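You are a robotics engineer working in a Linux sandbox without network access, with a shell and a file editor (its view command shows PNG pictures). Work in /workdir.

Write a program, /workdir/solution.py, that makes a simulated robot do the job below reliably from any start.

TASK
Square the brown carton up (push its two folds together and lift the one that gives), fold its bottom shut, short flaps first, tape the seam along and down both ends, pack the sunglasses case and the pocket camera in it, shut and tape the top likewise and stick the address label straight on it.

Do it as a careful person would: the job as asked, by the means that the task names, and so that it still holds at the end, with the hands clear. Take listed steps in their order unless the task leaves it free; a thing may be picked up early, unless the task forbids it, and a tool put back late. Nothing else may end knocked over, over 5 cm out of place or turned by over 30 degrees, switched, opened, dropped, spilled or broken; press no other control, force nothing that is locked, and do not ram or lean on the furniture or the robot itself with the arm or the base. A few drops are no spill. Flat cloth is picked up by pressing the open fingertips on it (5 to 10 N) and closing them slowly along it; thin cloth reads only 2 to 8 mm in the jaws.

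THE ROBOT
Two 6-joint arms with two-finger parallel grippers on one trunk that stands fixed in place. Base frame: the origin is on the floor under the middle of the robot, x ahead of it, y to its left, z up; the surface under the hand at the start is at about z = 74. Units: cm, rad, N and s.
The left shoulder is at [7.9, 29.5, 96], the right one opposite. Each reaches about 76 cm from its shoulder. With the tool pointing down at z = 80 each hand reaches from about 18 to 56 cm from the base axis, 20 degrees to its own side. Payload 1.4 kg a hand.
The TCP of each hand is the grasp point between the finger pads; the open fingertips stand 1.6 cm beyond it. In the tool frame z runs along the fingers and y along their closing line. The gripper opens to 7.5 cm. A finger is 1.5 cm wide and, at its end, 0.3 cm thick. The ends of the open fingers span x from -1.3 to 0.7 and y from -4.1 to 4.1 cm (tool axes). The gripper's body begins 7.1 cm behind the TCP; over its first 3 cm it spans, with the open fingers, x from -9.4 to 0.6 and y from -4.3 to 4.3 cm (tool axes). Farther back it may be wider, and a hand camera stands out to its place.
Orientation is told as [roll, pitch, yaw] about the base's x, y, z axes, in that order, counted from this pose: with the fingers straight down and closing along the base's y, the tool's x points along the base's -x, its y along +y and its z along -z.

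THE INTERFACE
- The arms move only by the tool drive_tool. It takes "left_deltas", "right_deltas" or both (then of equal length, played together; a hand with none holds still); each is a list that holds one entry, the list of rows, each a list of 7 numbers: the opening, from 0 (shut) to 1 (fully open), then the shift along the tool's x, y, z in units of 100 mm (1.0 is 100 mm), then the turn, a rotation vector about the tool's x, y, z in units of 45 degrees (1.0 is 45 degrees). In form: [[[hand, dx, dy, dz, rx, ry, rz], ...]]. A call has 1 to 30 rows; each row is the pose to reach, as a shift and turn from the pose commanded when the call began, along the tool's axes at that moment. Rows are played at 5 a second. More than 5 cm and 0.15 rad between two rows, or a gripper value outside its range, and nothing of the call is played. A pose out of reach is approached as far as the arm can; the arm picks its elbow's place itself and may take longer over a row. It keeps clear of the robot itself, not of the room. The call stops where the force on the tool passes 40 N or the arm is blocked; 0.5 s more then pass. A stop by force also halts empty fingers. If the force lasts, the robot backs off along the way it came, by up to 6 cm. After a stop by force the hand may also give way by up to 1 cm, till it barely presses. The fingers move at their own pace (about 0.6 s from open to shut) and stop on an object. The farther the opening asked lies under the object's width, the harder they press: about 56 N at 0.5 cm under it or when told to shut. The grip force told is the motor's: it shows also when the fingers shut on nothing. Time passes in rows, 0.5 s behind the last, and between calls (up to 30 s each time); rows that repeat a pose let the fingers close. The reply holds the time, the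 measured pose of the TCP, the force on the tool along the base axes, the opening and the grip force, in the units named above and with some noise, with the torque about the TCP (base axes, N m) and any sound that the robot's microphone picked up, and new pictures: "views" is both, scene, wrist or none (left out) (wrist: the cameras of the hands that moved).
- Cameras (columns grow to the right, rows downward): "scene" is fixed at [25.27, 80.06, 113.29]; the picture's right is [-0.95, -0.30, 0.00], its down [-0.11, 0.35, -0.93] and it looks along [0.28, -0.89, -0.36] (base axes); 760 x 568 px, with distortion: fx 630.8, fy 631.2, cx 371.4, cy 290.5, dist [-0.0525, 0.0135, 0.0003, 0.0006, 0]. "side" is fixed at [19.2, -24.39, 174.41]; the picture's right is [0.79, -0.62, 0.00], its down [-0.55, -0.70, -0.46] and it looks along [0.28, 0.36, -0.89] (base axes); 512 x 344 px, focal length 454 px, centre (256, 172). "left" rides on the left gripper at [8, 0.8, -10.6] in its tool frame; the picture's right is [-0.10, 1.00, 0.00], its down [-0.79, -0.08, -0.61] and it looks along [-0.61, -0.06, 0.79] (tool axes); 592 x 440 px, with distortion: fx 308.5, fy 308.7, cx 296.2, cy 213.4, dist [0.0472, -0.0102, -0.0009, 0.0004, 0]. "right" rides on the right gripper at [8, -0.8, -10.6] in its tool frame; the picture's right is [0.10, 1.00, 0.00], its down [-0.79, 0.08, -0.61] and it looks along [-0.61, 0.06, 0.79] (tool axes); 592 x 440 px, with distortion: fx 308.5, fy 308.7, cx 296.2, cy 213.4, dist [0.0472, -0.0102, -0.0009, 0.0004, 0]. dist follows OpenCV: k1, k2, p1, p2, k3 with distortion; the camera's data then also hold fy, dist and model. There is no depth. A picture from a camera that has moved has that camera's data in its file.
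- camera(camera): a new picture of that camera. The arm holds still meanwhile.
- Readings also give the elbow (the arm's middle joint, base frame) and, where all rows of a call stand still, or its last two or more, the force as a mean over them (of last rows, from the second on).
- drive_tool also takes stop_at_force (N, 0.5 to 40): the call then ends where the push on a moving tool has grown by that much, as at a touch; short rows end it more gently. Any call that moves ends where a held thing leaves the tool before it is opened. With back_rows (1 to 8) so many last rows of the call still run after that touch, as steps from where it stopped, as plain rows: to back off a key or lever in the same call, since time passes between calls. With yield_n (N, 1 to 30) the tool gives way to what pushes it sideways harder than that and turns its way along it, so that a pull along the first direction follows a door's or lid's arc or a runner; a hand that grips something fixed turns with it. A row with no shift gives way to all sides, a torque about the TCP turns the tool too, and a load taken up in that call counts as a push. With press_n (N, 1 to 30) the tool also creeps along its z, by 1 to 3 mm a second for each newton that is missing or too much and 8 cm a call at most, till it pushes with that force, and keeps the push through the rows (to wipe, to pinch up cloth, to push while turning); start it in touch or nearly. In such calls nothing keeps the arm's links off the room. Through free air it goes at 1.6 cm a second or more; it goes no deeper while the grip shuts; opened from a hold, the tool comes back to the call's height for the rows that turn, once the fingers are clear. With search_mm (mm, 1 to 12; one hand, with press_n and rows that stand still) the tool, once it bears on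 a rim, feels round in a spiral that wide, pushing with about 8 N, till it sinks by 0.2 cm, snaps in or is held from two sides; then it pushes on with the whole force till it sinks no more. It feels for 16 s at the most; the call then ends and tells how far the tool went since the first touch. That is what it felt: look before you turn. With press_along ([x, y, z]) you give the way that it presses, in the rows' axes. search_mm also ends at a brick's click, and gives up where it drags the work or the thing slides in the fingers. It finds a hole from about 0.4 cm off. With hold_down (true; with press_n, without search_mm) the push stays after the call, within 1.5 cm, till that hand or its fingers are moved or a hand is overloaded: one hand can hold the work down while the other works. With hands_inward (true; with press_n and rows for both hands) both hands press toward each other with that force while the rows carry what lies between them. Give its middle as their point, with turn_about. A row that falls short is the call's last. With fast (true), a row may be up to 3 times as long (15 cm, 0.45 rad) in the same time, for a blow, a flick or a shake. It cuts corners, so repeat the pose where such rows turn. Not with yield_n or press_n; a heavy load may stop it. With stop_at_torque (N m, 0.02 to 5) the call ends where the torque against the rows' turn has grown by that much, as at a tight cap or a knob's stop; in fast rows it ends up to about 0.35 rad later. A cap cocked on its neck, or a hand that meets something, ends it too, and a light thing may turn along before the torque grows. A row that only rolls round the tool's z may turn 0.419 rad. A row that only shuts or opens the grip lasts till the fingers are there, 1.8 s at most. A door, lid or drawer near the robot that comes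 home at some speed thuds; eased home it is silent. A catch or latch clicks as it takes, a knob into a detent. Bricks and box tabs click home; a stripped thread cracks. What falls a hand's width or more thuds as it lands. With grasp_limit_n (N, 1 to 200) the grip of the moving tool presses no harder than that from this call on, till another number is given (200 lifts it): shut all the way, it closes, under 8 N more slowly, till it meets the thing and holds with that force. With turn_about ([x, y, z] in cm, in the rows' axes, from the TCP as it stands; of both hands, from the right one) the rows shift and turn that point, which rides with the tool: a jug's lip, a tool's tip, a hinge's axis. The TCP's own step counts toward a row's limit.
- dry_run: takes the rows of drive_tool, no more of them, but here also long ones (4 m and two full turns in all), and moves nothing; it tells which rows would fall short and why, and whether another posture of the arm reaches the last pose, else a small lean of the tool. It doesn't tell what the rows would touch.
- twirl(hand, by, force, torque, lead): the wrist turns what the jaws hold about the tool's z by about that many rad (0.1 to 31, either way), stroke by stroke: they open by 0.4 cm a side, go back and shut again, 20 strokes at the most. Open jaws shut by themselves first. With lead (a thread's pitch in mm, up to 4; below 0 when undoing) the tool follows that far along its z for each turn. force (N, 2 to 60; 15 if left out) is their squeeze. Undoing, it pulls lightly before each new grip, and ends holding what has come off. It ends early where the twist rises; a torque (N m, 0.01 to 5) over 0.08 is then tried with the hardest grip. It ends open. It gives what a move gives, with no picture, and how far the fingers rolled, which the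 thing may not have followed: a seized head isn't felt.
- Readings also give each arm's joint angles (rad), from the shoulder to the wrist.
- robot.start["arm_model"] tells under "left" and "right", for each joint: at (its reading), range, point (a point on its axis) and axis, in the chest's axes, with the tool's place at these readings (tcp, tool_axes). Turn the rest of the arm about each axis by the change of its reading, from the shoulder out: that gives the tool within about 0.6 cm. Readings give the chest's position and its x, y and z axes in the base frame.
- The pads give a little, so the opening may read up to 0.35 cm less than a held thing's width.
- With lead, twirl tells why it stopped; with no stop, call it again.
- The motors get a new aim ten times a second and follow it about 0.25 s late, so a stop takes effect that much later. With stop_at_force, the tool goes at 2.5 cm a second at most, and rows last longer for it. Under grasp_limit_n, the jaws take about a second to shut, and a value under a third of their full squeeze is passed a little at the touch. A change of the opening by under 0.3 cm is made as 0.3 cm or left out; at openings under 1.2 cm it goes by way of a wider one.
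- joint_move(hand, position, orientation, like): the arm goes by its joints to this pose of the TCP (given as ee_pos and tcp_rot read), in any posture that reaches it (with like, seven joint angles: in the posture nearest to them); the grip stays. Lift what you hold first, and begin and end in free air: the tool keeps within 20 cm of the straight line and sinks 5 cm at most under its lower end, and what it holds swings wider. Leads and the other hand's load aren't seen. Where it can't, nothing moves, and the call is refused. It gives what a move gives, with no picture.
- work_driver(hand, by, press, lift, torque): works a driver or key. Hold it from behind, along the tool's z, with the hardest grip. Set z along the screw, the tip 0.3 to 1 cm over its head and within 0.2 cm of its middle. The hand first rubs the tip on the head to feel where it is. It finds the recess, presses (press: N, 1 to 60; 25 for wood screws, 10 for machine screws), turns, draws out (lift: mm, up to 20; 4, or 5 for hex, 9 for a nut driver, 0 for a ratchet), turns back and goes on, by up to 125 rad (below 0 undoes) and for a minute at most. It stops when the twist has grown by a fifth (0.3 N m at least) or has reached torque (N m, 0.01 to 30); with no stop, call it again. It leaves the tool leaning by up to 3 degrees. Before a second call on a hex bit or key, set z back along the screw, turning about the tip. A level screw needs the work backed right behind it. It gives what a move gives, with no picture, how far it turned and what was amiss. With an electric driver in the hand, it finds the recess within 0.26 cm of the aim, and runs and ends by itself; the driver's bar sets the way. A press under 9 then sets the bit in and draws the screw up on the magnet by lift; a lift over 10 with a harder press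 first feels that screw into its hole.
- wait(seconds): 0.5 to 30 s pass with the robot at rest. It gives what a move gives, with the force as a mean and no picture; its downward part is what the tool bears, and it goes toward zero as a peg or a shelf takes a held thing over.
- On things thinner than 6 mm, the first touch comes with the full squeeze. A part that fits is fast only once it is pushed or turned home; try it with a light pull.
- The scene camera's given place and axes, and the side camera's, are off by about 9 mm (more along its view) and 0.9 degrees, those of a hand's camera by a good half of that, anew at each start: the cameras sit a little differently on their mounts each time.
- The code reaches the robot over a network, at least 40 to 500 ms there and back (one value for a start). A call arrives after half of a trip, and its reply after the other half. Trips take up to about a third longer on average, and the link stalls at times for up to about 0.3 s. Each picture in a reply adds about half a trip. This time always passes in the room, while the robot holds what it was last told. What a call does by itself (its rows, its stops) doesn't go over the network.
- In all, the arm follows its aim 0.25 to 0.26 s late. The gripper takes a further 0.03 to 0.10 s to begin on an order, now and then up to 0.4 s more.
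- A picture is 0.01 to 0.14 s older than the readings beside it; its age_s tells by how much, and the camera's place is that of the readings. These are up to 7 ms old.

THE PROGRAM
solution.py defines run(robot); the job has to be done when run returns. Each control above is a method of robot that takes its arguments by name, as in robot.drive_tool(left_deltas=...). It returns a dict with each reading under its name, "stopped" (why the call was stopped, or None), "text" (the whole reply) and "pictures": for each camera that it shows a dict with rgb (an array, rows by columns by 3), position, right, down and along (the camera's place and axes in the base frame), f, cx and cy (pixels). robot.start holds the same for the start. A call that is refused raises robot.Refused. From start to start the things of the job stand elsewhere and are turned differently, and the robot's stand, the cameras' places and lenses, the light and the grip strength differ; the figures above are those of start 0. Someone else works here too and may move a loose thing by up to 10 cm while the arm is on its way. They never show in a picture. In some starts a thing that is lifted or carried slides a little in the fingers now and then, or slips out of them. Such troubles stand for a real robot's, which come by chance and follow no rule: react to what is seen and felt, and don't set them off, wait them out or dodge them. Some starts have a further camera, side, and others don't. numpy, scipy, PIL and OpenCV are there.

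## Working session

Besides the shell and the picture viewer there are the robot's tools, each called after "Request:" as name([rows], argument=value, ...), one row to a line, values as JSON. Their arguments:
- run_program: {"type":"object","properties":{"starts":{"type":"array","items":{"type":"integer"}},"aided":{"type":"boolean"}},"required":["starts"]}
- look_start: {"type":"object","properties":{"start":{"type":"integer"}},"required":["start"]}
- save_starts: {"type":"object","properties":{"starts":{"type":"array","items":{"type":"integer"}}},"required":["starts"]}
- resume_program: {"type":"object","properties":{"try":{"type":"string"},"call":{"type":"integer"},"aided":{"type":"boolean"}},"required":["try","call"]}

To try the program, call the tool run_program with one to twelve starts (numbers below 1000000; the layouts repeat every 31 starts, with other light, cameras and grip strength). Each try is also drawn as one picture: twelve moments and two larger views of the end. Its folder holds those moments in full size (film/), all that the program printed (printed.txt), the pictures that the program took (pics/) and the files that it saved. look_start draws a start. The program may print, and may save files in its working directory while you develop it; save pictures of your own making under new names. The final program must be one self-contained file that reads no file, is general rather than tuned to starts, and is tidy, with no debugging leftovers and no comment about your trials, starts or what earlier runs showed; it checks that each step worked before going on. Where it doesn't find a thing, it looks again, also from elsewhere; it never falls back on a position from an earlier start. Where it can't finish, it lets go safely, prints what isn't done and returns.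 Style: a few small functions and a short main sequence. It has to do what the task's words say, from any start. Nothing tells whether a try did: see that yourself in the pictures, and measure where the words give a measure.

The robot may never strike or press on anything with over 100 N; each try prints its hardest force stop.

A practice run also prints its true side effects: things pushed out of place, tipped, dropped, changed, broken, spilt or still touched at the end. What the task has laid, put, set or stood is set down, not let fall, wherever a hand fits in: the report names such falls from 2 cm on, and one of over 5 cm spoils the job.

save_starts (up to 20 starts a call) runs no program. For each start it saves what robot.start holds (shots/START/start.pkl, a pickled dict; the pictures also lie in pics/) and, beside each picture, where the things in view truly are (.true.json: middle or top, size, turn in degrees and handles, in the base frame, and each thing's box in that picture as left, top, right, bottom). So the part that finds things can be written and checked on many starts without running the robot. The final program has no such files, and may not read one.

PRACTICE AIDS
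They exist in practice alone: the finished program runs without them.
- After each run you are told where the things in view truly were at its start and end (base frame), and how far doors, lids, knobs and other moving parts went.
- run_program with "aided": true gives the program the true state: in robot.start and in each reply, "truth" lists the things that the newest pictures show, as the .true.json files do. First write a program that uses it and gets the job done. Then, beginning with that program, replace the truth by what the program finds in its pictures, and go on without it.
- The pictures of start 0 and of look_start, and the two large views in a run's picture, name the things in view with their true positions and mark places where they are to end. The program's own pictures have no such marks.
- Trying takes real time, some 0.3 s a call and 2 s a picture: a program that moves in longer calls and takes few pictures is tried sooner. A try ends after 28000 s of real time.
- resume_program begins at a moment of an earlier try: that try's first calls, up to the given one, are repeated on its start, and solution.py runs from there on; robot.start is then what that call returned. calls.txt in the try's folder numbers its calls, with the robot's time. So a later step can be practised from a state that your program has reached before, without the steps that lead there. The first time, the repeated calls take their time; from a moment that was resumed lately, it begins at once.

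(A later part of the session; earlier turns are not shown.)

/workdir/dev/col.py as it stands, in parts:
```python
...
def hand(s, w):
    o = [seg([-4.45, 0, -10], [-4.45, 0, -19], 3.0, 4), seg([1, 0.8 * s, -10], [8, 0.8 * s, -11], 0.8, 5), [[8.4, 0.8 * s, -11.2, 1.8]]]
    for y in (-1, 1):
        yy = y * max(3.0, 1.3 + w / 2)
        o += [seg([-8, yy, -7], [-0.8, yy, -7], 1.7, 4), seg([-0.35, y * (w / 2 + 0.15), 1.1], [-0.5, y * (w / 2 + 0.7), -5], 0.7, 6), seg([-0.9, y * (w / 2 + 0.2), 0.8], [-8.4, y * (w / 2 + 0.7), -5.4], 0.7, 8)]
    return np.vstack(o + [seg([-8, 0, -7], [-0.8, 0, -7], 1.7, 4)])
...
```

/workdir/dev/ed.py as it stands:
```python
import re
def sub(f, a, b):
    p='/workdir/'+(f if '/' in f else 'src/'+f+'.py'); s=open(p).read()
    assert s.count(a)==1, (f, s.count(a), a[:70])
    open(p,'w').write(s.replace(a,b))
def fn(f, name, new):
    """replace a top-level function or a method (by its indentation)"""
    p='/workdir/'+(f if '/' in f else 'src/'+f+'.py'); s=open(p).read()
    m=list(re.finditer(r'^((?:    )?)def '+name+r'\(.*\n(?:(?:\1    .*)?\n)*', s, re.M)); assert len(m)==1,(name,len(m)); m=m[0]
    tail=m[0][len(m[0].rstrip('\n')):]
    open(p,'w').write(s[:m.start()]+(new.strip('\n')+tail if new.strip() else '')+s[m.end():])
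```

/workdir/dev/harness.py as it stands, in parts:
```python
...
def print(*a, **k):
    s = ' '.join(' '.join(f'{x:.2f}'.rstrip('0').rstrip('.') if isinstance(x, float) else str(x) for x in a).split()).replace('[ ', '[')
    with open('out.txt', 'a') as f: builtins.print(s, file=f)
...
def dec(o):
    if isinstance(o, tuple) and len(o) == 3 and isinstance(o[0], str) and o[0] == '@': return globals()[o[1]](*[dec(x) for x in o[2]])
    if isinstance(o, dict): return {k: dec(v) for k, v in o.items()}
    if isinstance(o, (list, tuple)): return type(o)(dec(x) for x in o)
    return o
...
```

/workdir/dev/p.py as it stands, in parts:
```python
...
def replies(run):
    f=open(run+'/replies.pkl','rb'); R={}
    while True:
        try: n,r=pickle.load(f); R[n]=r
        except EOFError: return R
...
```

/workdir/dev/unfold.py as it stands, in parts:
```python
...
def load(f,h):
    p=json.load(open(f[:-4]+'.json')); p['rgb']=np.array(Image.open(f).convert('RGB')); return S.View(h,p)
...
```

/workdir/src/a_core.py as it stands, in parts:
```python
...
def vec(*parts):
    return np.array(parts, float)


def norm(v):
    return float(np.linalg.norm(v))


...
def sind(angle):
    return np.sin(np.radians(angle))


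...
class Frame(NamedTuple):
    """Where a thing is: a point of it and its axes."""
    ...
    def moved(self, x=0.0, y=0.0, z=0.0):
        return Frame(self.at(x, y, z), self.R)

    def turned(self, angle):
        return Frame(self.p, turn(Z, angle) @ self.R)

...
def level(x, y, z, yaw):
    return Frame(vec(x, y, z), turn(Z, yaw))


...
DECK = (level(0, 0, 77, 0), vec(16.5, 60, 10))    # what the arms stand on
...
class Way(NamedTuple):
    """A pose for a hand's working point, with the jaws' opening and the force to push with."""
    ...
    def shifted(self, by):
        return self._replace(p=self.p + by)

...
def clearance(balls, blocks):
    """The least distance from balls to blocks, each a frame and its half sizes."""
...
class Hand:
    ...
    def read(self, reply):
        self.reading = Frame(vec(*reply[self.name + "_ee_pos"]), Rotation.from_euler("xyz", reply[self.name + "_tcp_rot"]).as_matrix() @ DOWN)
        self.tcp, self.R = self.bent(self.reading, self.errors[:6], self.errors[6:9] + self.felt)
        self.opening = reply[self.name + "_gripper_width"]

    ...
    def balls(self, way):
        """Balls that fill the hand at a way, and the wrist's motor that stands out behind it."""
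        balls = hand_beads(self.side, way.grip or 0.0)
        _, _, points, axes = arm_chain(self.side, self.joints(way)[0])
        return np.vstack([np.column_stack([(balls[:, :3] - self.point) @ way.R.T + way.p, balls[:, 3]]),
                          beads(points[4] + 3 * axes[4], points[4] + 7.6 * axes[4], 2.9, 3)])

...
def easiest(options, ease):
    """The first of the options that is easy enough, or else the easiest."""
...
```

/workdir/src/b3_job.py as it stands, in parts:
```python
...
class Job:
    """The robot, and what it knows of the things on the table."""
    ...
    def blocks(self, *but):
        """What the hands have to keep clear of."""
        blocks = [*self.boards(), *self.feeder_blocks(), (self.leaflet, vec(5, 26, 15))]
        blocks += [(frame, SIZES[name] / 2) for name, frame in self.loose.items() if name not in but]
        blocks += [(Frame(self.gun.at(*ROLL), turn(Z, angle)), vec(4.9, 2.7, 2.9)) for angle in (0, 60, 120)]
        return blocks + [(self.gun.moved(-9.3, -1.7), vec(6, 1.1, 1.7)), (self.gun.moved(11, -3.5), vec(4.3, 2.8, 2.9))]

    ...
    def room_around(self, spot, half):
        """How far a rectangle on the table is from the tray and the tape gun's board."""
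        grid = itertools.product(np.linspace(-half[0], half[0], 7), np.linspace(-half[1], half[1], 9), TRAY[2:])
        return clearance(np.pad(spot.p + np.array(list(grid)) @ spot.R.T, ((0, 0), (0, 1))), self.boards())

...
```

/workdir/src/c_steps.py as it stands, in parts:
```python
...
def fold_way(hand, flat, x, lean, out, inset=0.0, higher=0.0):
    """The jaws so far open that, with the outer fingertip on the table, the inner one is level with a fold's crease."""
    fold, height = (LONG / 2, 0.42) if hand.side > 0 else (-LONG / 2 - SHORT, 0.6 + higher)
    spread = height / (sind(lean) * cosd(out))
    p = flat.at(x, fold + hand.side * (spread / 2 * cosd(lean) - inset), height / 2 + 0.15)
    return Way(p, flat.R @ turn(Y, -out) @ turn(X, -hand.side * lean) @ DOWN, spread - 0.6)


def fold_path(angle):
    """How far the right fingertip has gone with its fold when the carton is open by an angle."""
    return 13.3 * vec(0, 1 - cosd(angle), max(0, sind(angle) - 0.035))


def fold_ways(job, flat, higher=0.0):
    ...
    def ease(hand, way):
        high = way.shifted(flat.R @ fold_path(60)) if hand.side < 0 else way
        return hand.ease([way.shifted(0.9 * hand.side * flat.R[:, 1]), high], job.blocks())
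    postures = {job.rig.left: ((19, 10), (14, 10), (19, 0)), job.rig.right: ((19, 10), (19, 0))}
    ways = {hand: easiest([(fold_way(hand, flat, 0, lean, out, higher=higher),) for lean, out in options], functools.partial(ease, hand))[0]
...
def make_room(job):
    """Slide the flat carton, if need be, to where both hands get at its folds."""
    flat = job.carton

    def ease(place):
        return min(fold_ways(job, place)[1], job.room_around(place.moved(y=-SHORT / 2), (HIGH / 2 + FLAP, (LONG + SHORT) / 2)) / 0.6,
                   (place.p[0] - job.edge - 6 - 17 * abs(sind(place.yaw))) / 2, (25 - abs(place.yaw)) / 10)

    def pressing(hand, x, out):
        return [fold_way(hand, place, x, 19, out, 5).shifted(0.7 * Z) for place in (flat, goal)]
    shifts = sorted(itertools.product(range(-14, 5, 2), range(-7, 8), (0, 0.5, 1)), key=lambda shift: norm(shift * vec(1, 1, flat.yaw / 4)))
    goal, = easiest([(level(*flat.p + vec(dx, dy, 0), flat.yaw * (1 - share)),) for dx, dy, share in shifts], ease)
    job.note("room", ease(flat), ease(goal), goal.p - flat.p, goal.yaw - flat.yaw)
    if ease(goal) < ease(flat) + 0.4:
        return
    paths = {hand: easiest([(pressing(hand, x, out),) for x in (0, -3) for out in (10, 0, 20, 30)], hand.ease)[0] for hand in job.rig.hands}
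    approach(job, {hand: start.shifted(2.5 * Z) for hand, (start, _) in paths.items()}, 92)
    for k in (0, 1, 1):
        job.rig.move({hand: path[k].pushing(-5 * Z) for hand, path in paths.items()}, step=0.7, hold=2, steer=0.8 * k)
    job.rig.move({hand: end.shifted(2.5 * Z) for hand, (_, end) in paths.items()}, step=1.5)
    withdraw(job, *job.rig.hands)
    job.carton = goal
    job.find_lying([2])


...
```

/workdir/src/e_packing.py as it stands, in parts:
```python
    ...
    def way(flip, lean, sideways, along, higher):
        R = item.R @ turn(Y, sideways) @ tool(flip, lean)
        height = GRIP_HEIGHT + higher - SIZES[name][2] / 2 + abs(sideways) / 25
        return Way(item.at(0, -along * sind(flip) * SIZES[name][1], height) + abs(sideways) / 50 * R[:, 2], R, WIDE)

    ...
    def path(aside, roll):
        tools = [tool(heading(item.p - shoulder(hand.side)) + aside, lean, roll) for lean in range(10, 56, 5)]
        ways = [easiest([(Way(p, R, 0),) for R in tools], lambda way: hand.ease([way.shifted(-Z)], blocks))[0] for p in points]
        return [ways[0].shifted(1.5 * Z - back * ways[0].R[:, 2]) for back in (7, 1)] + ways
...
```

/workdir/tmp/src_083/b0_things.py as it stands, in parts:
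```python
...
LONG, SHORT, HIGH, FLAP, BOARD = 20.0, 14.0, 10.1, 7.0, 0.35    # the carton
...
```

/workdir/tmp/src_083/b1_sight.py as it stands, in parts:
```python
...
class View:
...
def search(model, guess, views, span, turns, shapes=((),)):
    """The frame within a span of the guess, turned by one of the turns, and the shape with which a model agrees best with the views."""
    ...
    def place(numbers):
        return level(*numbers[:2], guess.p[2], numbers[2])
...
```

View /workdir/tmp/m.png

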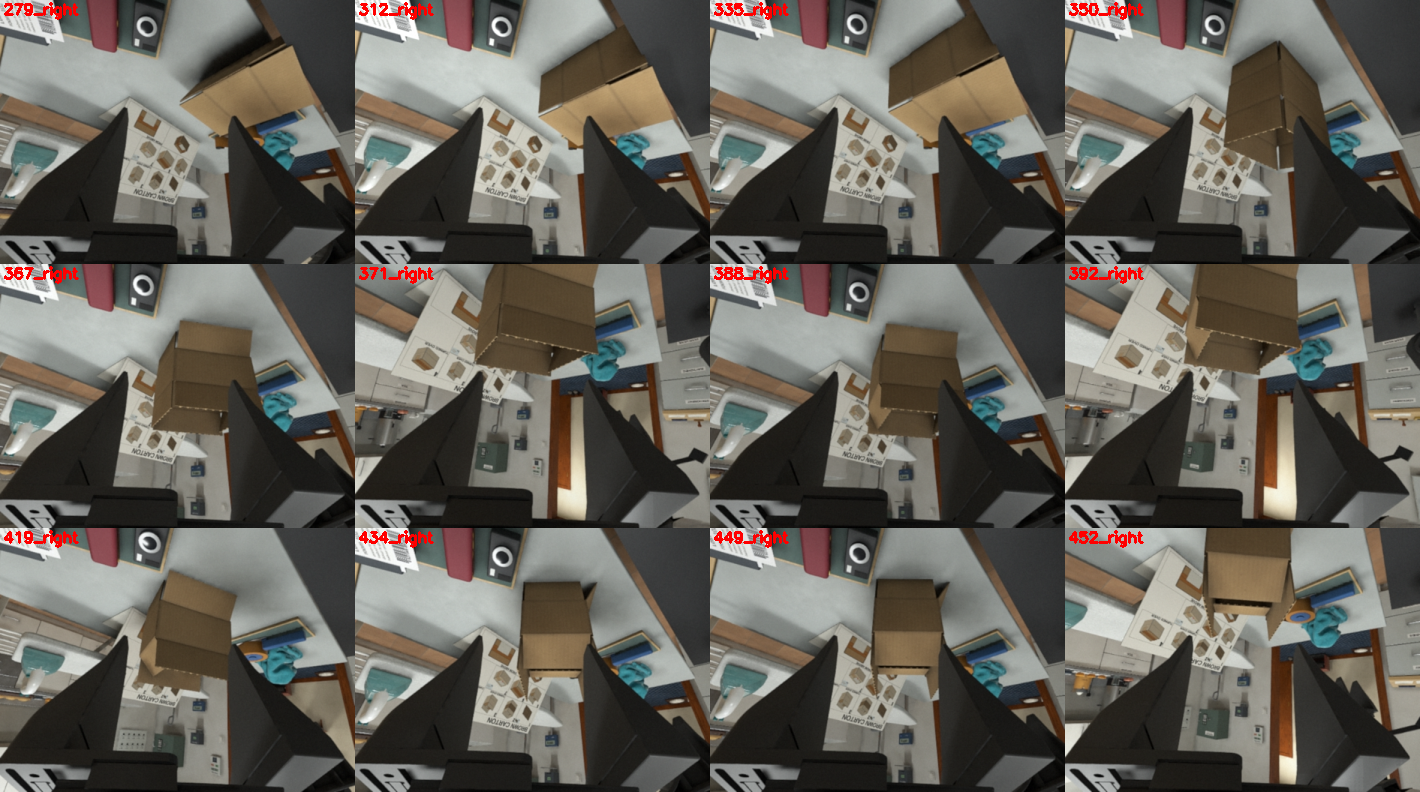

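```bash
cd /workdir && cat > dev/st.py <<'E'
import sys,glob,pickle,numpy as np,cv2,subprocess,types
src=''.join(open(f).read() for f in sorted(glob.glob('/workdir/src/*.py')))+open('/workdir/dev/harness.py').read()
S=types.ModuleType('S'); sys.modules['S']=S; exec(compile(src,'S','exec'),S.__dict__); S.print=print
def stream(p):
    f=open(p,'rb')
    while True:
        try: yield pickle.load(f)
        except EOFError: return
def rd(run): return sorted(glob.glob(f'/workdir/runs/{run}*'))[-1]
def job_at(run,n):
    st=S.dec(next(s for k,s in stream(rd(run)+'/state.pkl') if k==n))
    pic=dict(position=[0,0,0],right=S.X,down=S.Y,along=S.Z)
    fake=type('F',(),dict(start=dict(pictures=dict(left=pic,right=pic),**{m+k:v for m in('left','right') for k,v in(('_ee_pos',[30,0,100]),('_tcp_rot',[0,0,0]),('_gripper_width',7.5))})))
    j=S.Job(fake); vars(j).update(st['job']); j.T=st['T']; j.note=lambda *a:0
    for h,d in zip(j.rig.hands,st['hands']): vars(h).update(d)
    return j
def call_of(run,pat):
    import re
    return [int(m[1]) for l in open(rd(run)+'/out.txt') if (m:=re.match(r'\[(\d+)\] '+pat,l))]
E
cat > tmp/a.py <<'E'
import sys; sys.path.insert(0,'/workdir/dev')
from st import *
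# body-limit events: clearance of the pose actually reached/commanded
import re
for run in ('091_start150','091_start180','091_start181'):
    for n in call_of(run,'STOP None.*body')[:14]:
        j=job_at(run,n)
        txt=next(r for k,r in stream(rd(run)+'/replies.pkl') if k==n)['text']
        h=j.rig.left if 'left hand out of reach' in txt else j.rig.right
        p,R=h.sent; w=S.Way(p+R@h.point,R,h.way.grip); b=h.balls(w)
        c=[S.clearance(b[i:i+1],[S.DECK]) for i in range(len(b))]; i=int(np.argmin(c))
        print(run[-3:],n,h.name,'nominal',round(S.clearance(h.balls(h.way),[S.DECK]),1),'sent',round(c[i],1),b[i].round(1),re.search(r'row \d+ \(.*?cm',txt)[0][:7],re.search(r'short by [\d.]+',txt)[0])
E
python3 tmp/a.py; for r in runs/08[069]* runs/091*; do grep -m1 -H "\] room" $r/out.txt | sed -E 's/runs\/(...)_start/\1_/; s/\/out.txt:\[[0-9]+\] room//; s/ lw.*//'; done | awk '$3>$2+0.39 || $2<0.7' | head -50
```

```text
150 75 left nominal 2.8 sent -0.5 [17.8 30.8 84.2  1.8] row 1 ( short by 0.4
150 99 left nominal 2.8 sent -0.7 [17.6 30.7 86.9  1.8] row 1 ( short by 0.8
150 123 right nominal 1.2 sent 0.1 [18.4 -5.  85.2  1.8] row 1 ( short by 0.3
150 134 left nominal 0.8 sent -0.7 [17.6 32.9 84.   1.8] row 2 ( short by 0.4
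150 135 left nominal 0.8 sent -1.1 [17.2 32.1 84.4  1.8] row 5 ( short by 0.5
150 136 left nominal 0.8 sent -2.4 [15.9 29.5 85.7  1.8] row 5 ( short by 0.3
150 137 left nominal 0.8 sent -2.3 [16.  29.5 85.7  1.8] row 6 ( short by 0.7
150 138 left nominal 0.8 sent -1.6 [16.7 31.1 84.8  1.8] row 4 ( short by 0.4
150 139 left nominal 0.8 sent -0.8 [17.5 32.8 84.2  1.8] row 6 ( short by 0.6
150 140 left nominal 0.8 sent -0.5 [17.8 33.6 84.   1.8] row 10  short by 0.7
150 167 left nominal 2.4 sent -1.6 [16.7 29.4 85.8  1.8] row 1 ( short by 0.5
150 168 left nominal 2.4 sent -1.4 [16.9 29.4 86.   1.8] row 19  short by 0.6
150 180 left nominal -1.9 sent -3.1 [14.2 23.9 85.7  1.8] row 5 ( short by 0.6
150 192 left nominal 0.3 sent -0.7 [17.6 34.8 84.6  1.8] row 5 ( short by 0.5
180 75 right nominal 2.8 sent -0.2 [ 18.1 -12.6  84.5   1.8] row 1 ( short by 0.4
181 75 left nominal 2.9 sent -0.3 [18.  30.9 84.2  1.8] row 1 ( short by 0.6
086_115 0.65 1 [0. 0. 0.] 9.24 C[37.5,17.0,74.2]y-109t0
086_116 -2.89 1 [-6. -2. 0.] -10.85 C[51.2,27.0,74.2]y-80t0
086_117 -0.55 1 [-2. -2. 0.] 3.52 C[40.7,20.4,74.2]y-93t0
086_118 -0.12 0.94 [-10. 1. 0.] 1.29 C[42.3,9.9,74.2]y-91t0
086_124 0.45 1 [-2. -1. 0.] 0 C[47.4,25.4,74.2]y-90t0
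086_125 -2.72 1 [-14. -2. 0.] 0 C[46.2,15.2,74.2]y-83t0
086_127 0.66 1 [0. -1. 0.] 0 C[42.8,20.1,74.2]y-99t0
086_128 -1.41 1 [-4. -1. 0.] -6.82 C[48.3,29.8,74.2]y-84t0
086_129 0.42 1 [0. 1. 0.] 0 C[46.2,18.1,74.2]y-99t0
086_132 -0.58 1 [-6. -1. 0.] 8.81 C[53.0,26.6,74.2]y-109t0
086_133 0.62 1 [-2. 0. 0.] 0 C[47.9,15.0,74.2]y-85t0
086_135 -0.34 1 [-8. -1. 0.] -0 C[53.1,22.1,74.2]y-90t0
089_136 -0.11 1 [-2. -1. 0.] -1.8 C[51.9,21.2,74.2]y-88t0
089_137 -2.18 1 [-4. 0. 0.] -17.3 C[47.0,26.7,74.2]y-72t0
089_138 -1.53 0.2 [-14. 1. 0.] 0 C[51.9,15.9,74.2]y-91t0
089_140 -0.01 0.15 [4. -1. 0.] 0 C[47.0,10.2,74.2]y-90t0
089_141 -2.26 0.35 [-14. -1. 0.] 0 C[49.5,20.3,74.2]y-92t0
089_142 -0.94 0.2 [0. 0. 0.] 5.16 C[51.5,15.4,74.2]y-95t0
089_143 -0.33 1 [-6. 1. 0.] -0 C[39.9,15.4,74.2]y-96t0
089_144 -0.53 1 [-2. -2. 0.] 0 C[46.5,12.5,74.2]y-78t0
089_145 -0.55 1 [-2. -2. 0.] -4.97 C[47.8,28.0,74.2]y-85t0
089_147 -3.09 1 [-6. -2. 0.] -11.02 C[51.2,27.0,74.2]y-80t0
091_149 -0.29 1 [-10. 2. 0.] 0.86 C[42.3,9.9,74.2]y-91t0
091_150 -0 0.94 [-10. -1. 0.] 1.78 C[41.0,21.0,74.2]y-94t0
091_155 0.47 1 [-2. -1. 0.] 0 C[47.4,25.4,74.2]y-90t0
091_180 -0.22 1 [-10. 2. 0.] 1.1 C[42.3,9.9,74.2]y-91t0
091_181 -0.05 1 [-10. -1. 0.] 1.6 C[41.0,21.0,74.2]y-94t0
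091_186 0.5 1 [-2. -1. 0.] 0 C[47.4,25.4,74.2]y-90t0
```

```bash
cd /workdir && cat > tmp/a.py <<'E'
import sys; sys.path.insert(0,'/workdir/dev')
from st import *
from multiprocessing import Pool
import itertools,functools
from S import *
def one(run):
    j=job_at(run,call_of(run,'room')[0]+1); flat=j.carton
    out=f"{run[-3:]} L{int(run[-3:])%31:2} e{j.edge:.0f} {flat.p[:2].round()} {flat.yaw:.0f}"
    for margin,yaws in ((0,None),(3.5,None),(3.5,(0,-8,8))):
        def fw(flat):
            def ease(hand,way):
                high=way.shifted(flat.R@fold_path(60)) if hand.side<0 else way
                return min(hand.ease([way.shifted(0.9*hand.side*flat.R[:,1]),high],j.blocks()),clearance(hand.balls(way),[DECK])-margin*(hand.side>0))
            post={j.rig.left:((19,10),(14,10),(19,0),(14,0)),j.rig.right:((19,10),(19,0))}
            ch={h:easiest([(fold_way(h,flat,0,l,o),(l,o)) for l,o in op],lambda w,_:ease(h,w)) for h,op in post.items()}
            return [c[1] for c in ch.values()],[ease(h,c[0]) for h,c in ch.items()],[clearance(h.balls(c[0]),[DECK]) for h,c in ch.items()]
        def parts(place): return [*fw(place)[1],j.room_around(place.moved(y=-SHORT/2),(HIGH/2+FLAP,(LONG+SHORT)/2))/0.6,(place.p[0]-j.edge-6-17*abs(sind(place.yaw)))/2,(25-abs(place.yaw))/10]
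        turns=[0,-flat.yaw/2,-flat.yaw] if yaws is None else [0,-flat.yaw/2]+[y-flat.yaw for y in yaws]
        shifts=sorted(itertools.product(range(-14,5,2),range(-7,8),turns),key=lambda s:norm(s*vec(1,1,.25)))
        g,=easiest([(level(*flat.p+vec(dx,dy,0),flat.yaw+t),) for dx,dy,t in shifts],lambda p:min(parts(p)))
        out+=f" | {(g.p-flat.p)[:2]} y{g.yaw:.0f} {min(parts(g)):.1f} {fw(g)[0]} d{np.round(fw(g)[2])}".replace(', ',',').replace('. ',' ').replace('.]',']')
    return out
runs={}
for p in sorted(glob.glob('/workdir/runs/08[069]*')+glob.glob('/workdir/runs/091*')): runs[int(p.split('start')[1])%31]=p.split('/')[-1]
print('\n'.join(Pool(8).map(one,[runs[k] for k in sorted(runs) if len(runs[k])==12])))
E
OMP_NUM_THREADS=1 python3 tmp/a.py
```

```text
186 L 0 e29 [47. 25.] 0 | [-2 -1] y0 1.0 [(19,10),(19,10)] d[16 17] | [-2 -1] y0 1.0 [(19,10),(19,10)] d[16 17] | [-2 -1] y0 1.0 [(19,10),(19,10)] d[16 17]
125 L 1 e19 [46. 15.] 7 | [-14  -2] y7 1.0 [(19,10),(19,10)] d[1 7] | [-12  -3] y4 0.8 [(14,10),(19,10)] d[4 7] | [-12  -3] y4 0.8 [(14,10),(19,10)] d[4 7]
127 L 3 e25 [44. 20.] -8 | [ 0 -1] y-8 1.0 [(14,10),(19,10)] d[17 11] | [ 0 -1] y-8 1.0 [(14,10),(19,10)] d[17 11] | [ 0 -1] y-8 1.0 [(14,10),(19,10)] d[17 11]
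128 L 4 e28 [47. 30.] 7 | [-4 -1] y0 1.0 [(19,10),(19,10)] d[14 14] | [-4 -1] y0 1.0 [(19,10),(19,10)] d[14 14] | [-2  0] y-8 1.0 [(19,10),(19,10)] d[19 12]
129 L 5 e24 [46. 18.] -8 | [0 1] y-8 1.0 [(19,10),(19,10)] d[19 13] | [0 1] y-8 1.0 [(19,10),(19,10)] d[19 13] | [0 1] y-8 1.0 [(19,10),(19,10)] d[19 13]
132 L 8 e35 [54. 27.] -18 | [-6 -1] y-9 1.0 [(19,10),(19,10)] d[21 15] | [-6 -1] y-9 1.0 [(19,10),(19,10)] d[21 15] | [-6 -1] y-9 1.0 [(19,10),(19,10)] d[21 15]
133 L 9 e24 [47. 15.] 5 | [-2  0] y5 1.0 [(14,10),(19,10)] d[16 19] | [-2  0] y5 1.0 [(14,10),(19,10)] d[16 19] | [-2  0] y5 1.0 [(14,10),(19,10)] d[16 19]
135 L11 e29 [53. 21.] -1 | [-8 -1] y-1 1.0 [(19,10),(19,10)] d[16 16] | [-8 -1] y-1 1.0 [(19,10),(19,10)] d[16 16] | [-6 -1] y-8 1.0 [(19,10),(19,10)] d[20 14]
136 L12 e28 [51. 21.] 2 | [-2 -1] y0 1.0 [(19,10),(19,10)] d[20 20] | [-2 -1] y0 1.0 [(19,10),(19,10)] d[20 20] | [-2 -1] y0 1.0 [(19,10),(19,10)] d[20 20]
137 L13 e29 [47. 26.] 17 | [-4  0] y0 1.0 [(19,10),(19,10)] d[14 14] | [-4  0] y0 1.0 [(19,10),(19,10)] d[14 14] | [-4  0] y0 1.0 [(19,10),(19,10)] d[14 14]
138 L14 e29 [52. 15.] -1 | [-14   1] y-1 0.2 [(19,10),(19,10)] d[10  8] | [-14   1] y-1 0.2 [(19,10),(19,10)] d[10  8] | [-14   1] y-8 0.3 [(19,10),(19,10)] d[11  5]
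139 L15 e24 [43. 10.] -3 | [ 0 -1] y-3 1.0 [(14,10),(19,10)] d[15 13] | [ 0 -1] y-3 1.0 [(14,10),(19,10)] d[15 13] | [ 0 -1] y-3 1.0 [(14,10),(19,10)] d[15 13]
140 L16 e24 [47. 10.] -0 | [ 4 -1] y-0 0.1 [(14,10),(19,0)] d[23 24] | [ 4 -1] y-0 0.1 [(14,10),(19,0)] d[23 24] | [ 4 -1] y-0 0.1 [(14,10),(19,0)] d[23 24]
141 L17 e24 [49. 20.] -1 | [-14  -1] y-1 0.3 [(19,10),(19,10)] d[7 5] | [-14  -1] y-1 0.3 [(19,10),(19,10)] d[7 5] | [-12  -1] y-8 0.9 [(19,10),(19,10)] d[10  4]
142 L18 e29 [52. 15.] -5 | [0 0] y0 0.2 [(14,10),(19,10)] d[23 23] | [0 0] y0 0.2 [(14,10),(19,10)] d[23 23] | [0 0] y0 0.2 [(14,10),(19,10)] d[23 23]
143 L19 e18 [39. 15.] -6 | [-6  1] y-6 1.0 [(19,10),(19,10)] d[6 2] | [-6  1] y-6 1.0 [(19,10),(19,10)] d[6 2] | [-4  1] y-8 1.0 [(19,10),(19,10)] d[9 3]
144 L20 e24 [47. 12.] 11 | [-2 -2] y11 1.0 [(14,10),(19,10)] d[13 22] | [-2 -2] y11 1.0 [(14,10),(19,10)] d[13 22] | [-2 -2] y11 1.0 [(14,10),(19,10)] d[13 22]
145 L21 e28 [47. 28.] 5 | [-2 -2] y0 1.0 [(14,10),(19,10)] d[16 16] | [-2 -2] y0 1.0 [(14,10),(19,10)] d[16 16] | [-2 -2] y0 1.0 [(14,10),(19,10)] d[16 16]
146 L22 e19 [37. 17.] -18 | [0 0] y-9 1.0 [(19,10),(19,10)] d[11  4] | [0 0] y-9 1.0 [(19,10),(19,10)] d[11  4] | [0 0] y-9 1.0 [(19,10),(19,10)] d[11  4]
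147 L23 e30 [52. 27.] 11 | [-6 -2] y0 1.0 [(19,10),(19,10)] d[17 17] | [-6 -2] y0 1.0 [(19,10),(19,10)] d[17 17] | [-2 -3] y-8 1.0 [(19,10),(19,10)] d[23 17]
117 L24 e19 [40. 20.] -4 | [-2 -2] y0 1.0 [(14,10),(19,10)] d[ 9 10] | [-2 -2] y0 1.0 [(14,10),(19,10)] d[ 9 10] | [-2 -2] y0 1.0 [(14,10),(19,10)] d[ 9 10]
180 L25 e23 [42.  9.] -2 | [-10   2] y-1 1.0 [(19,10),(19,10)] d[4 3] | [-8  2] y0 0.9 [(19,10),(19,10)] d[5 5] | [-2  0] y8 1.0 [(14,10),(19,0)] d[ 9 17]
181 L26 e19 [41. 21.] -3 | [-10  -1] y-2 1.0 [(19,10),(19,10)] d[3 2] | [-10  -1] y-2 1.0 [(19,0),(19,10)] d[5 2] | [ 0 -2] y8 1.0 [(14,10),(19,10)] d[11 17]
```

```bash
cd /workdir && python3 - <<'E'
import sys; sys.path.insert(0,'dev')
from ed import *
sub('c_steps','''        return hand.ease([way.shifted(0.9 * hand.side * flat.R[:, 1]), high], job.blocks())
''','''        overshoot = 3.5 if hand.side > 0 else 0    # to push hard, the arm is sent well beyond where it is
        return min(hand.ease([way.shifted(0.9 * hand.side * flat.R[:, 1]), high], job.blocks()), clearance(hand.balls(way), [DECK]) - overshoot)
''')
sub('c_steps','''    shifts = sorted(itertools.product(range(-14, 5, 2), range(-7, 8), (0, 0.5, 1)), key=lambda shift: norm(shift * vec(1, 1, flat.yaw / 4)))
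    goal, = easiest([(level(*flat.p + vec(dx, dy, 0), flat.yaw * (1 - share)),) for dx, dy, share in shifts], ease)
''','''    angles = vec(flat.yaw, flat.yaw / 2, 0, -8, 8) - flat.yaw
    shifts = sorted(itertools.product(range(-14, 5, 2), range(-7, 8), angles), key=lambda shift: norm(vec(*shift) / (1, 1, 4)))
    goal, = easiest([(Frame(flat.p + (dx, dy, 0), flat.R).turned(angle),) for dx, dy, angle in shifts], ease)
''')
E
for s in 155 186; do echo "--- $s"; sed -n '/== drag_to/,/== pack_camera/p' runs/091_start$s/out.txt | sed '/== pack_camera/q' | sed -E 's/ C\[.*//' | grep -v -E "seen carton|\] (down|over|released)|TROUBLE" | cut -c1-135; done
```

```text
--- 155
[495] == drag_to
[498] seen case [64.1 -14.3] -173 q95 err[0.3 -0.3]1
[499] slide case [-0. 6. 0.] 0.98 [0.4 0.4 -0.8] [-0.6 -0.6 -0.6] [0.4 0.4 -0.8]
[508] slid [65.0, -13.9, 77.1]y96t0 R[65. -13.6 79.4]e[-0.9 -0.3 -1.3]
[509] slid [65.0, -13.9, 77.1]y96t0 R[64.8 -13.7 79.1]e[-0.8 -0.2 -0.4]
[510] slid [65.3, -15.8, 77.1]y96t0 R[65.2 -16.1 79. ]e[-0.9 -0. -0.3]
[511] slid [65.7, -17.8, 77.1]y95t0 R[65.6 -18.1 79. ]e[-1. -0.2 -0.3]
[512] slid [66.0, -20.2, 77.1]y95t0 R[65.8 -20.5 79. ]e[-1. -0.1 -0.3]
[518] seen case [65.4 -20.8] -175 q97 err[0.3 -0.4]-0
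[519] slide case [5. -0. 0.] 1 [0.5 0.2 -0.8] [-0.7 -0.3 -0.6] [0.3 0.1 -0.9]
[528] slid [66.3, -20.5, 77.1]y95t0 R[66.8 -20.6 79.4]e[-0.9 -0.1 -1.3]
[529] slid [66.3, -20.5, 77.1]y95t0 R[66.7 -20.7 79.1]e[-0.8 -0. -0.4]
[530] slid [63.9, -20.7, 77.1]y95t0 R[64. -20.7 79. ]e[-1. -0.2 -0.3]
[531] slid [60.5, -20.9, 77.1]y95t0 R[60.7 -20.9 78.9]e[-0.5 -0.3 -0.2]
[537] seen case [59.1 -21.4] -176 q74 err[0.1 -0.5]-1
[538] slide case [-5. -3. 0.] 1 [0.2 0. -1. ] [-0.2 1. -0. ] [0.3 0.1 -0.9]
[545] slid [59.6, -21.1, 77.1]y95t0 R[58.9 -21.6 79. ]e[-0.3 -0.1 -0.9]
[546] slid [59.6, -21.1, 77.1]y95t0 R[58.8 -21.6 78.7]e[-0.1 -0.1 -0. ]
[547] slid [62.5, -19.2, 77.1]y95t0 R[61.8 -19.7 78.8]e[-0.4 -0.1 -0.1]
[548] slid [65.1, -17.2, 77.1]y95t0 R[64.4 -17.7 78.8]e[-0.3 -0.1 -0.1]
[554] seen case [65. -17.4] -176 q98 err[0.2 -0.5]-1
[555] grip case -0.94 [-0.1 -0.7 -0.7] [-0.3 -0.1 -1. ]
pack_case: the hand does not get at the case
[561] seen case [65.1 -17.4] -177 q87 err[0.3 -0.4]-2
[562] slide case [2.5 3. 0. ] 1 [0.4 0.1 -0.9] [-0.2 1. -0. ] [0.3 0.1 -0.9]
[568] slid [65.4, -17.2, 77.1]y95t0 R[65.9 -16.9 79.1]e[-0.5 -0.1 -1. ]
[569] slid [65.4, -17.2, 77.1]y95t0 R[65.7 -17. 78.7]e[-0.4 0.1 0. ]
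[570] slid [63.9, -19.0, 77.1]y95t0 R[64.1 -19.1 78.6]e[-0.1 0.3 0.1]
[571] slid [62.8, -20.7, 77.1]y95t0 R[62.9 -20.9 78.6]e[-0.4 0.1 0.1]
[577] seen case [62.5 -21. ] -176 q97 err[0. -0.5]-1
[578] grip case 0.5 [-0.1 -1.5 -0.7] [-0.3 -0.2 -0.9]
[581] seen case [62.4 -20.8] -175 q87 err[-0. -0.3]0
[584] round [62.8, -20.7, 77.1]y95t0 R[62.7 -19.3 78.5]e[-0.3 -0. -0.7]
[585] round [62.8, -20.7, 77.1]y95t0 R[63.1 -19.3 78.2]e[-0.7 -0.1 -1.7]
pack_case: the fingers did not get round the case
[598] seen case [62.5 -20.9] -175 q89 err[0.1 -0.4]-0
[599] grip case 0.5 [-0.1 -1.5 -0.7] [-0.3 -0.2 -0.9]
[602] seen case [62.4 -20.7] -175 q86 err[-0.1 -0.2]0
[605] round [62.8, -20.7, 77.1]y95t0 R[62.6 -19.2 78.5]e[-0.3 0. -0.8]
[606] round [62.8, -20.7, 77.1]y95t0 R[63.2 -19.1 78. ]e[-0.9 -0.1 -1.5]
[607] gripped [63.0, -20.7, 77.1]y94t0 R[62.7 -19.3 76.8]e[-0.4 0.1 -0.4]w5.85
pack_case: the case is not in the jaws
[622] seen case [62.7 -20.9] -176 q95 err[0.1 -0.3]0
[623] grip case 0.5 [-0.1 -1.5 -0.7] [-0.3 -0.2 -0.9]
[626] seen case [62.6 -20.9] -176 q89 err[-0.1 -0.3]0
[630] round [63.0, -20.8, 77.1]y94t0 R[62.7 -19.3 78.5]e[-0.2 -0.1 -0.7]
[631] round [63.0, -20.8, 77.1]y94t0 R[63.2 -19.3 77.5]e[-0.7 -0.1 -1.1]
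[632] gripped [62.9, -20.7, 77.2]y94t3 R[62.7 -19.2 77. ]e[-0.1 -0.1 -0.5]w5.67
[649] == pack_case
[656] slid [34.4, 3.1, 76.6]y121t0 R[36.3 6.4 79.9]e[0.1 -0.1 0.4]
[665] seen camera [72.3 -13.5] -174 q72 err[0.3 -0.5]-0
[666] slide camera [12.5 6. 0. ] 0.87 [0.7 0.4 -0.6] [-0.5 -0.3 -0.8] [0.3 0.2 -0.9]
[674] slid [72.4, -13.2, 76.9]y96t0 R[73.4 -13.1 79.2]e[-0.7 -0.2 -1.5]
[675] slid [72.4, -13.2, 76.9]y96t0 R[73.1 -13.1 78.6]e[-0.4 -0.1 -0.3]
[676] slid [72.4, -13.2, 76.9]y96t0 R[70.1 -15.2 77.8]e[0.1 0.5 0.5]
[677] STOP stopped in row 3 (right hand): the force on the tool passed its limit at 40 N (the readings are from after the stop); the co
pack_camera: stopped in row 3 (right hand): the force on the tool passed its limit at 40 N (the readings are from after the stop); the 
[691] slid [34.1, 2.8, 76.6]y123t0 R[36.1 6.3 79.8]e[0.3 0.2 0.6]
[700] seen camera [72.3 -13.5] -174 q69 err[0.2 -0.5]-0
[701] slide camera [12.5 6. 0. ] 0.85 [0.7 0.4 -0.6] [-0.5 0.9 -0. ] [0.2 0.1 -1. ]
[707] slid [72.5, -13.2, 76.9]y96t0 R[73.1 -13.1 78.8]e[-0.4 -0.1 -1.1]
[708] slid [72.5, -13.2, 76.9]y96t0 R[73. -13.2 78.3]e[-0.3 0. 0. ]
[709] slid [71.2, -13.7, 76.9]y96t0 R[70.3 -14.9 78.2]e[-0.1 0.2 0.1]
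[710] slid [68.5, -14.9, 76.9]y97t0 R[67.6 -16.2 78.2]e[0.1 -0.1 0.1]
[711] slid [66.2, -16.2, 76.9]y97t0 R[65.2 -17.5 78.2]e[-0.1 -0.3 0.1]
[712] slid [63.7, -17.6, 76.9]y97t0 R[62.7 -18.9 78.2]e[-0.1 -0.4 0.1]
[713] slid [60.9, -19.3, 76.9]y97t0 R[59.9 -20.5 78.2]e[0.2 -0.3 0.1]
[719] seen camera [60.6 -19.5] -173 q55 err[0.1 -0.4]-0
[722] seen camera [60.6 -19.5] -173 q53 err[0.1 -0.4]-0
[723] slide camera [-2.5 -0. 0. ] 1 [0.3 0. -1. ] [-0.2 1. -0. ] [0.3 0.1 -0.9]
[731] slid [61.1, -19.2, 76.9]y97t0 R[60.5 -19.5 78.6]e[-0.4 -0.1 -0.9]
[732] slid [61.1, -19.2, 76.9]y97t0 R[60.4 -19.5 78.3]e[-0.2 -0. -0. ]
[733] slid [64.1, -18.8, 76.9]y97t0 R[63.5 -19.2 78.4]e[-0.1 0.1 -0.1]
[739] seen camera [63.8 -18.9] -176 q71 err[0.1 -0.4]-3
[740] grip camera 0.5 [-0.1 -1. -0.5] [-0.3 -0.2 -0.9]
[743] seen camera [63.8 -19. ] -173 q69 err[0.1 -0.4]0
[747] round [64.1, -18.8, 76.9]y97t0 R[63.7 -17.9 78.1]e[0.1 -0. -0.3]
[748] round [64.1, -18.8, 76.9]y97t0 R[64. -17.9 77.4]e[-0.2 -0. -1. ]
[749] gripped [64.1, -18.8, 76.9]y97t0 R[63.7 -18. 76.3]e[0.1 0.1 0.1]w6.04
[765] == pack_camera
--- 186
[502] == drag_to
[505] seen case [64. -14.4] -173 q97 err[0.1 -0.2]1
[506] slide case [-0. 6. 0.] 1 [0.3 0. -0.9] [-0. 1. -0.] [0.3 0. -0.9]
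[513] slid [64.4, -14.1, 77.1]y96t0 R[64.5 -13.7 79.1]e[-0.6 -0.2 -1. ]
[514] slid [64.4, -14.1, 77.1]y96t0 R[64.2 -13.7 78.8]e[-0.3 -0.2 -0.1]
[515] slid [65.0, -17.6, 77.1]y96t0 R[64.8 -17.5 78.7]e[-0.5 0.2 -0. ]
[516] slid [65.4, -21.2, 77.1]y95t0 R[65.3 -21. 78.8]e[-0.6 0.4 -0.1]
[522] seen case [65.1 -21.6] -176 q98 err[0.1 -0.4]-1
[523] slide case [5. -0. 0.] 1 [0.6 0.1 -0.8] [-0.8 -0.1 -0.6] [0.3 0. -0.9]
[530] slid [66.0, -21.1, 77.1]y95t0 R[66.4 -21.5 79.4]e[-0.8 -0.1 -1.3]
[531] slid [66.0, -21.1, 77.1]y95t0 R[66.2 -21.5 79.1]e[-0.6 -0.1 -0.4]
[532] slid [63.4, -21.5, 77.1]y95t0 R[63.4 -21.7 78.9]e[-0.8 -0.1 -0.2]
[533] slid [61.1, -21.7, 77.1]y95t0 R[61.1 -21.8 78.9]e[-1.3 -0.2 -0.2]
[539] seen case [60.3 -22. ] -176 q84 err[-0. -0.4]-1
[540] grip case 1 [-0. -0.7 -0.8] [-0.1 -0.2 -1. ]
[543] seen case [60.2 -21.7] -175 q69 err[-0. -0.]0
[547] round [60.6, -21.7, 77.1]y95t0 R[60.1 -20.9 77.6]e[0.1 0. -0. ]
[548] round [60.6, -21.7, 77.1]y95t0 R[60.3 -20.9 76.5]e[-0.1 -0.1 -0.2]
[549] gripped [60.5, -21.7, 77.2]y93t2 R[60.2 -20.9 76.3]e[-0. -0.1 -0. ]w5.38
[566] == pack_case
[573] slid [33.1, 3.7, 76.6]y120t0 R[35.4 6.3 79.8]e[-0.1 0. 0.6]
[582] seen camera [72.1 -13.5] -174 q67 err[0. -0.3]-0
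[583] slide camera [10. 6. 0.] 0.92 [0.7 0.4 -0.6] [-0.5 -0.3 -0.8] [0.4 0.2 -0.9]
[592] slid [72.5, -13.3, 76.9]y96t0 R[73.5 -13. 79.2]e[-1. -0.2 -1.5]
[593] slid [72.5, -13.3, 76.9]y96t0 R[73.2 -13.1 78.7]e[-0.7 -0.2 -0.4]
[594] slid [72.5, -13.3, 76.9]y96t0 R[70.3 -15.6 77.8]e[-0.3 0.5 0.5]
[595] STOP stopped in row 4 (right hand): the force on the tool passed its limit at 40 N (the readings are from after the stop); the co
pack_camera: stopped in row 4 (right hand): the force on the tool passed its limit at 40 N (the readings are from after the stop); the 
[609] slid [32.7, 3.4, 76.6]y123t0 R[34.8 6.5 79.9]e[0.4 0.1 0.5]
[618] seen camera [72.2 -13.5] -174 q70 err[-0. -0.3]-0
[619] slide camera [12.5 6. 0. ] 0.88 [0.7 0.4 -0.6] [-0.5 0.9 -0. ] [0.2 0.1 -1. ]
[628] slid [72.5, -13.2, 76.9]y96t0 R[73.1 -13.1 78.7]e[-0.5 -0.1 -1. ]
[629] slid [72.5, -13.2, 76.9]y97t0 R[72.8 -13.2 78.3]e[-0.2 -0.1 0. ]
[630] slid [70.1, -14.2, 76.9]y96t0 R[69.8 -14.7 78.2]e[0.3 -0.1 0.1]
[631] slid [67.7, -15.5, 76.9]y96t0 R[67.4 -16. 78.2]e[0.2 -0.3 0.1]
[632] slid [65.3, -17.0, 76.9]y97t0 R[64.9 -17.5 78.3]e[0.1 -0.3 0. ]
[633] slid [62.9, -18.3, 76.9]y97t0 R[62.5 -18.8 78.3]e[0.1 -0.5 0. ]
[634] slid [60.1, -20.0, 76.9]y96t0 R[59.7 -20.4 78.3]e[0.4 -0.4 -0. ]
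[640] seen camera [59.8 -20.2] -174 q50 err[0.1 -0.3]-0
[643] seen camera [59.7 -20.3] -174 q50 err[0. -0.3]0
[644] slide camera [-2.5 0. 0. ] 1 [0.2 0.1 -1. ] [-0.4 0.9 -0. ] [0.3 0.1 -0.9]
[652] slid [60.1, -20.0, 76.9]y96t0 R[59.4 -20.3 78.7]e[-0.2 -0. -1. ]
[653] slid [60.1, -20.0, 76.9]y96t0 R[59.3 -20.4 78.3]e[-0. 0.1 -0. ]
[654] slid [63.3, -19.3, 76.9]y97t0 R[62.6 -20.1 78.4]e[-0.1 0.1 -0.1]
[660] seen camera [63. -19.6] -174 q83 err[0. -0.4]-1
[661] grip camera 0.5 [-0.1 -0.6 -0.5] [-0.3 -0.2 -0.9]
[664] seen camera [63.1 -19.5] -173 q56 err[0.1 -0.2]0
[668] round [63.3, -19.3, 76.9]y97t0 R[63.3 -18.9 78.6]e[-0.2 -0. -0.9]
[669] round [63.3, -19.3, 76.9]y97t0 R[63.1 -19. 76.8]e[-0. 0. -0.3]
[670] gripped [63.4, -19.3, 76.9]y96t0 R[63.2 -19. 76.4]e[-0.1 0. 0. ]w5.94
[687] == pack_camera
```

```bash
cd /workdir && python3 - <<'E'
import glob,re,numpy as np
o=[]
for p in sorted(glob.glob('runs/089*/out.txt')+glob.glob('runs/091*/out.txt')+glob.glob('runs/088*/out.txt')):
    last=None;plan=None
    for l in open(p):
        if m:=re.match(r'\[\d+\] seen (case|camera) \[(.*?)\]',l):
            q=np.array(m[2].split(),float)
            if plan is not None: o.append(f"{p[14:17]}:{plan:.1f}>{np.linalg.norm(q-last):.1f}"); plan=None
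            last=q
        if m:=re.match(r'\[\d+\] slide \w+ \[(.*?)\]',l): plan=np.linalg.norm(np.array(m[1].split(),float))
print(' '.join(o))
E
for s in 155 186; do echo "--- $s"; sed -n '/== return_gun/,$p' runs/091_start$s/out.txt | sed -E 's/ C\[.*//' | grep -v -E "\] (held|carried|lay )|TROUBLE" | cut -c1-150 | head -16; done; echo --- 149;  sed -n '/== make_way/,$p' runs/091_start149/out.txt | sed -E 's/ C\[.*//' | cut -c1-170;  echo --- 180;  sed -n '/== make_way/,$p' runs/091_start180/out.txt | sed -E 's/ C\[.*//' | grep -E "plan|pressed|let go|dabbed" | cut -c1-170
```

```text
155:6.0>6.6 155:5.0>6.3 155:5.8>7.1 155:3.9>4.4 155:13.9>0.0 155:13.9>13.1 155:2.5>3.3 186:6.0>7.3 186:5.0>4.8 186:11.7>0.1 186:13.9>14.1 186:2.5>3.4
--- 155
[1086] == return_gun
[1089] seen carton [40.1 5.1] -43 [-3. 87. 86. 97. 92.] q66 err[0.2 0.1]1
[1089] way [9. 4. 0.] -3.36 1.04
[1103] seen carton [49.3 8.5] -3 [-1. 93. 90. 94. 86.] q60 err[0.4 -0.4]1
[1106] seen carton [49.4 8.8] -3 [-4. 91. 91. 113. 91.] q67 err[0.4 -0. ]1
[1107] == make_way_for_label
[1110] seen label [52.2 -15.6] -173 q81 err[0.2 -0.4]1
[1114] seen carton [49.3 8.5] -3 [-1. 93. 90. 99. 86.] q56 err[0.4 -0.4]1
[1117] seen carton [49.3 8.9] -3 [-4. 91. 90. 118. 92.] q67 err[0.4 -0. ]1
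[1118] plan right -105 -90 15 16 1.14 15 10 -2
[1123] at label [52.4, -15.5, 82.7] y96.0 t0 [82.6, 82.8] R[57.3 -17.3 82.1]e[0.1 0.3 0.4]
[1124] pinched [52.2, -15.3, 83.8] y93.0 t8 [82.7, 84.8] R[57.5 -17.1 84.5]e[-0.1 0.2 0.3]
[1125] lifted [52.6, -15.8, 95.8] y90.0 t33 [92.6, 99.0] R[57.5 -17.1 98.5]e[-0.2 0.2 0.5]
[1131] seen hanging [47.4 9.6] 92 [1. -0. 0. 8. 1. 2. 16.] q84 err[-1.5 0.7]-84
[1131] hanging [47.5, 8.8, 89.8] y-8.0 t33 [86.5, 93.0] 0.15 R[44.9 4.2 92.8]e[0. -0. 0.2]
[1140] pressed [47.3, 8.5, 86.0] y-3.0 t28 [84.5, 87.5] R[44.4 3.4 87.3]e[-0. -0. 0.1]
--- 186
[997] == return_gun
[1000] seen carton [38.8 4. ] -43 [3. 96. 89. 109. 90.] q68 err[0.1 -0. ]0
[1000] way [9. 20. 0.] -3.36 0.81
[1014] seen carton [47.3 24.2] -6 [1. 91. 90. 96. 90.] q63 err[-0.2 0.5]-1
[1014] == make_way_for_label
[1017] seen label [52.1 -15.7] -173 q81 err[0. -0.3]1
[1021] seen carton [47.2 24.2] -5 [1. 90. 90. 91. 90.] q61 err[-0.3 0.5]-1
[1024] seen carton [47.6 24. ] -4 [0. 90. 92. 107. 90.] q73 err[0.1 0.4]0
[1025] plan left 105 90 25 16 0.85 25 20 2
[1030] at label [52.4, -15.5, 82.7] y96.0 t0 [82.6, 82.8] L[56.7 -12.8 82.2]e[0.1 -0.4 0.3]
[1031] pinched [52.4, -15.5, 82.8] y97.0 t0 [82.6, 82.9] L[56.7 -13. 82.9]e[0.1 -0.3 2.3]w1.1
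[1032] STOP stopped in row 10 (left hand): the held thing left the tool; the commanded pose is now the measured one []
place_label: stopped in row 10 (left hand): the held thing left the tool; the commanded pose is now the measured one
[1042] seen label [51. -15.4] -166 q52 err[-7.2 -2.7]-2
[1045] seen label [51. -15.2] -165 q49 err[-7.2 -2.5]-1
place_label: the label is not on its feeder
--- 149
[892] == make_way_for_label
[895] seen label [39.7 -29.1] -179 q72 err[-0.2 -0.2]0
[899] seen carton [38.9 2.9] -37 [-5. 93. 92. 91. 94.] q67 err[-0.3 -0.1]1
[899] plan left 90 90 25 16 1 25 20 2
[904] at label [40.6, -28.5, 82.7] y91.0 t0 [82.6, 82.8] L[44.6 -26.9 82.9]e[0. -0.1 -0.4]
[905] pinched [40.5, -28.6, 83.8] y91.0 t0 [82.7, 84.9] L[44.5 -27.1 84.9]e[0.1 0.1 0.6]
[906] lifted [41.6, -28.4, 93.9] y102.0 t43 [89.6, 98.2] L[44.6 -27.1 98.2]e[0. 0.1 0.8]
[913] seen hanging [41.2 2.3] -134 [-0. 0. 0. -0. -1. -1. 12.] q73 err[2. -0.7]84
[913] hanging [41.6, 3.6, 91.9] y157.0 t47 [87.3, 96.6] -4.57 L[42. 6.7 95.7]e[0.1 -0.1 0.1]
[916] lay [40.3, 1.8, 89.3] y153.0 t47 [84.7, 93.9] L[40.8 4.8 93. ]e[0.1 0.1 -0. ]
[917] lay [40.8, 1.9, 88.7] y151.0 t41 [84.5, 92.8] L[41.4 5.3 92. ]e[-0. 0.1 -0.1]
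[918] lay [41.2, 1.8, 88.1] y149.0 t34 [84.5, 91.7] L[41.8 5.8 90.8]e[-0.1 0.1 -0. ]
[919] lay [41.3, 1.9, 87.5] y146.0 t28 [84.5, 90.5] L[41.9 6.1 89.6]e[0. 0. -0.1]
[920] lay [41.4, 1.8, 86.8] y145.0 t21 [84.5, 89.2] L[41.9 6.2 88.3]e[0.1 0.1 -0. ]
[923] pressed [41.4, 1.8, 86.8] y145.0 t22 [84.5, 89.2] L[41.9 6.2 88.3]e[0.1 0. -0. ]
[925] let go [40.9, 2.2, 85.9] y150.0 t18 [84.5, 87.3] L[39.4 7.8 88. ]e[0. 0.1 0.3]
[930] == place_label
[950] dabbed [41.4, 2.3, 84.5] y144.0 t0 [84.5, 84.5] L[44.5 3.2 86.4]e[0.2 -0. 0.6]
[955] seen carton [39.2 3.2] -37 [5. 92. 91. 92. 83.] q80 err[0.1 0.2]1
[958] seen label [40.5 1.7] -127 q67 err[-0.2 -0.1]-1
[958] == press_label
--- 180
[925] plan left 90 90 15 16 1 25 20 2
[948] pressed [41.6, 3.3, 86.7] y146.0 t21 [84.5, 88.9] L[42.4 8. 88. ]e[0. -0.1 0.1]
[950] let go [41.5, 3.8, 84.5] y146.0 t0 [84.5, 84.5] L[39.9 9.4 87.9]e[0. 0. 0.2]
[975] dabbed [41.5, 3.8, 84.5] y146.0 t0 [84.5, 84.5] L[44.7 4.8 86.3]e[0.2 -0.2 0.8]
```

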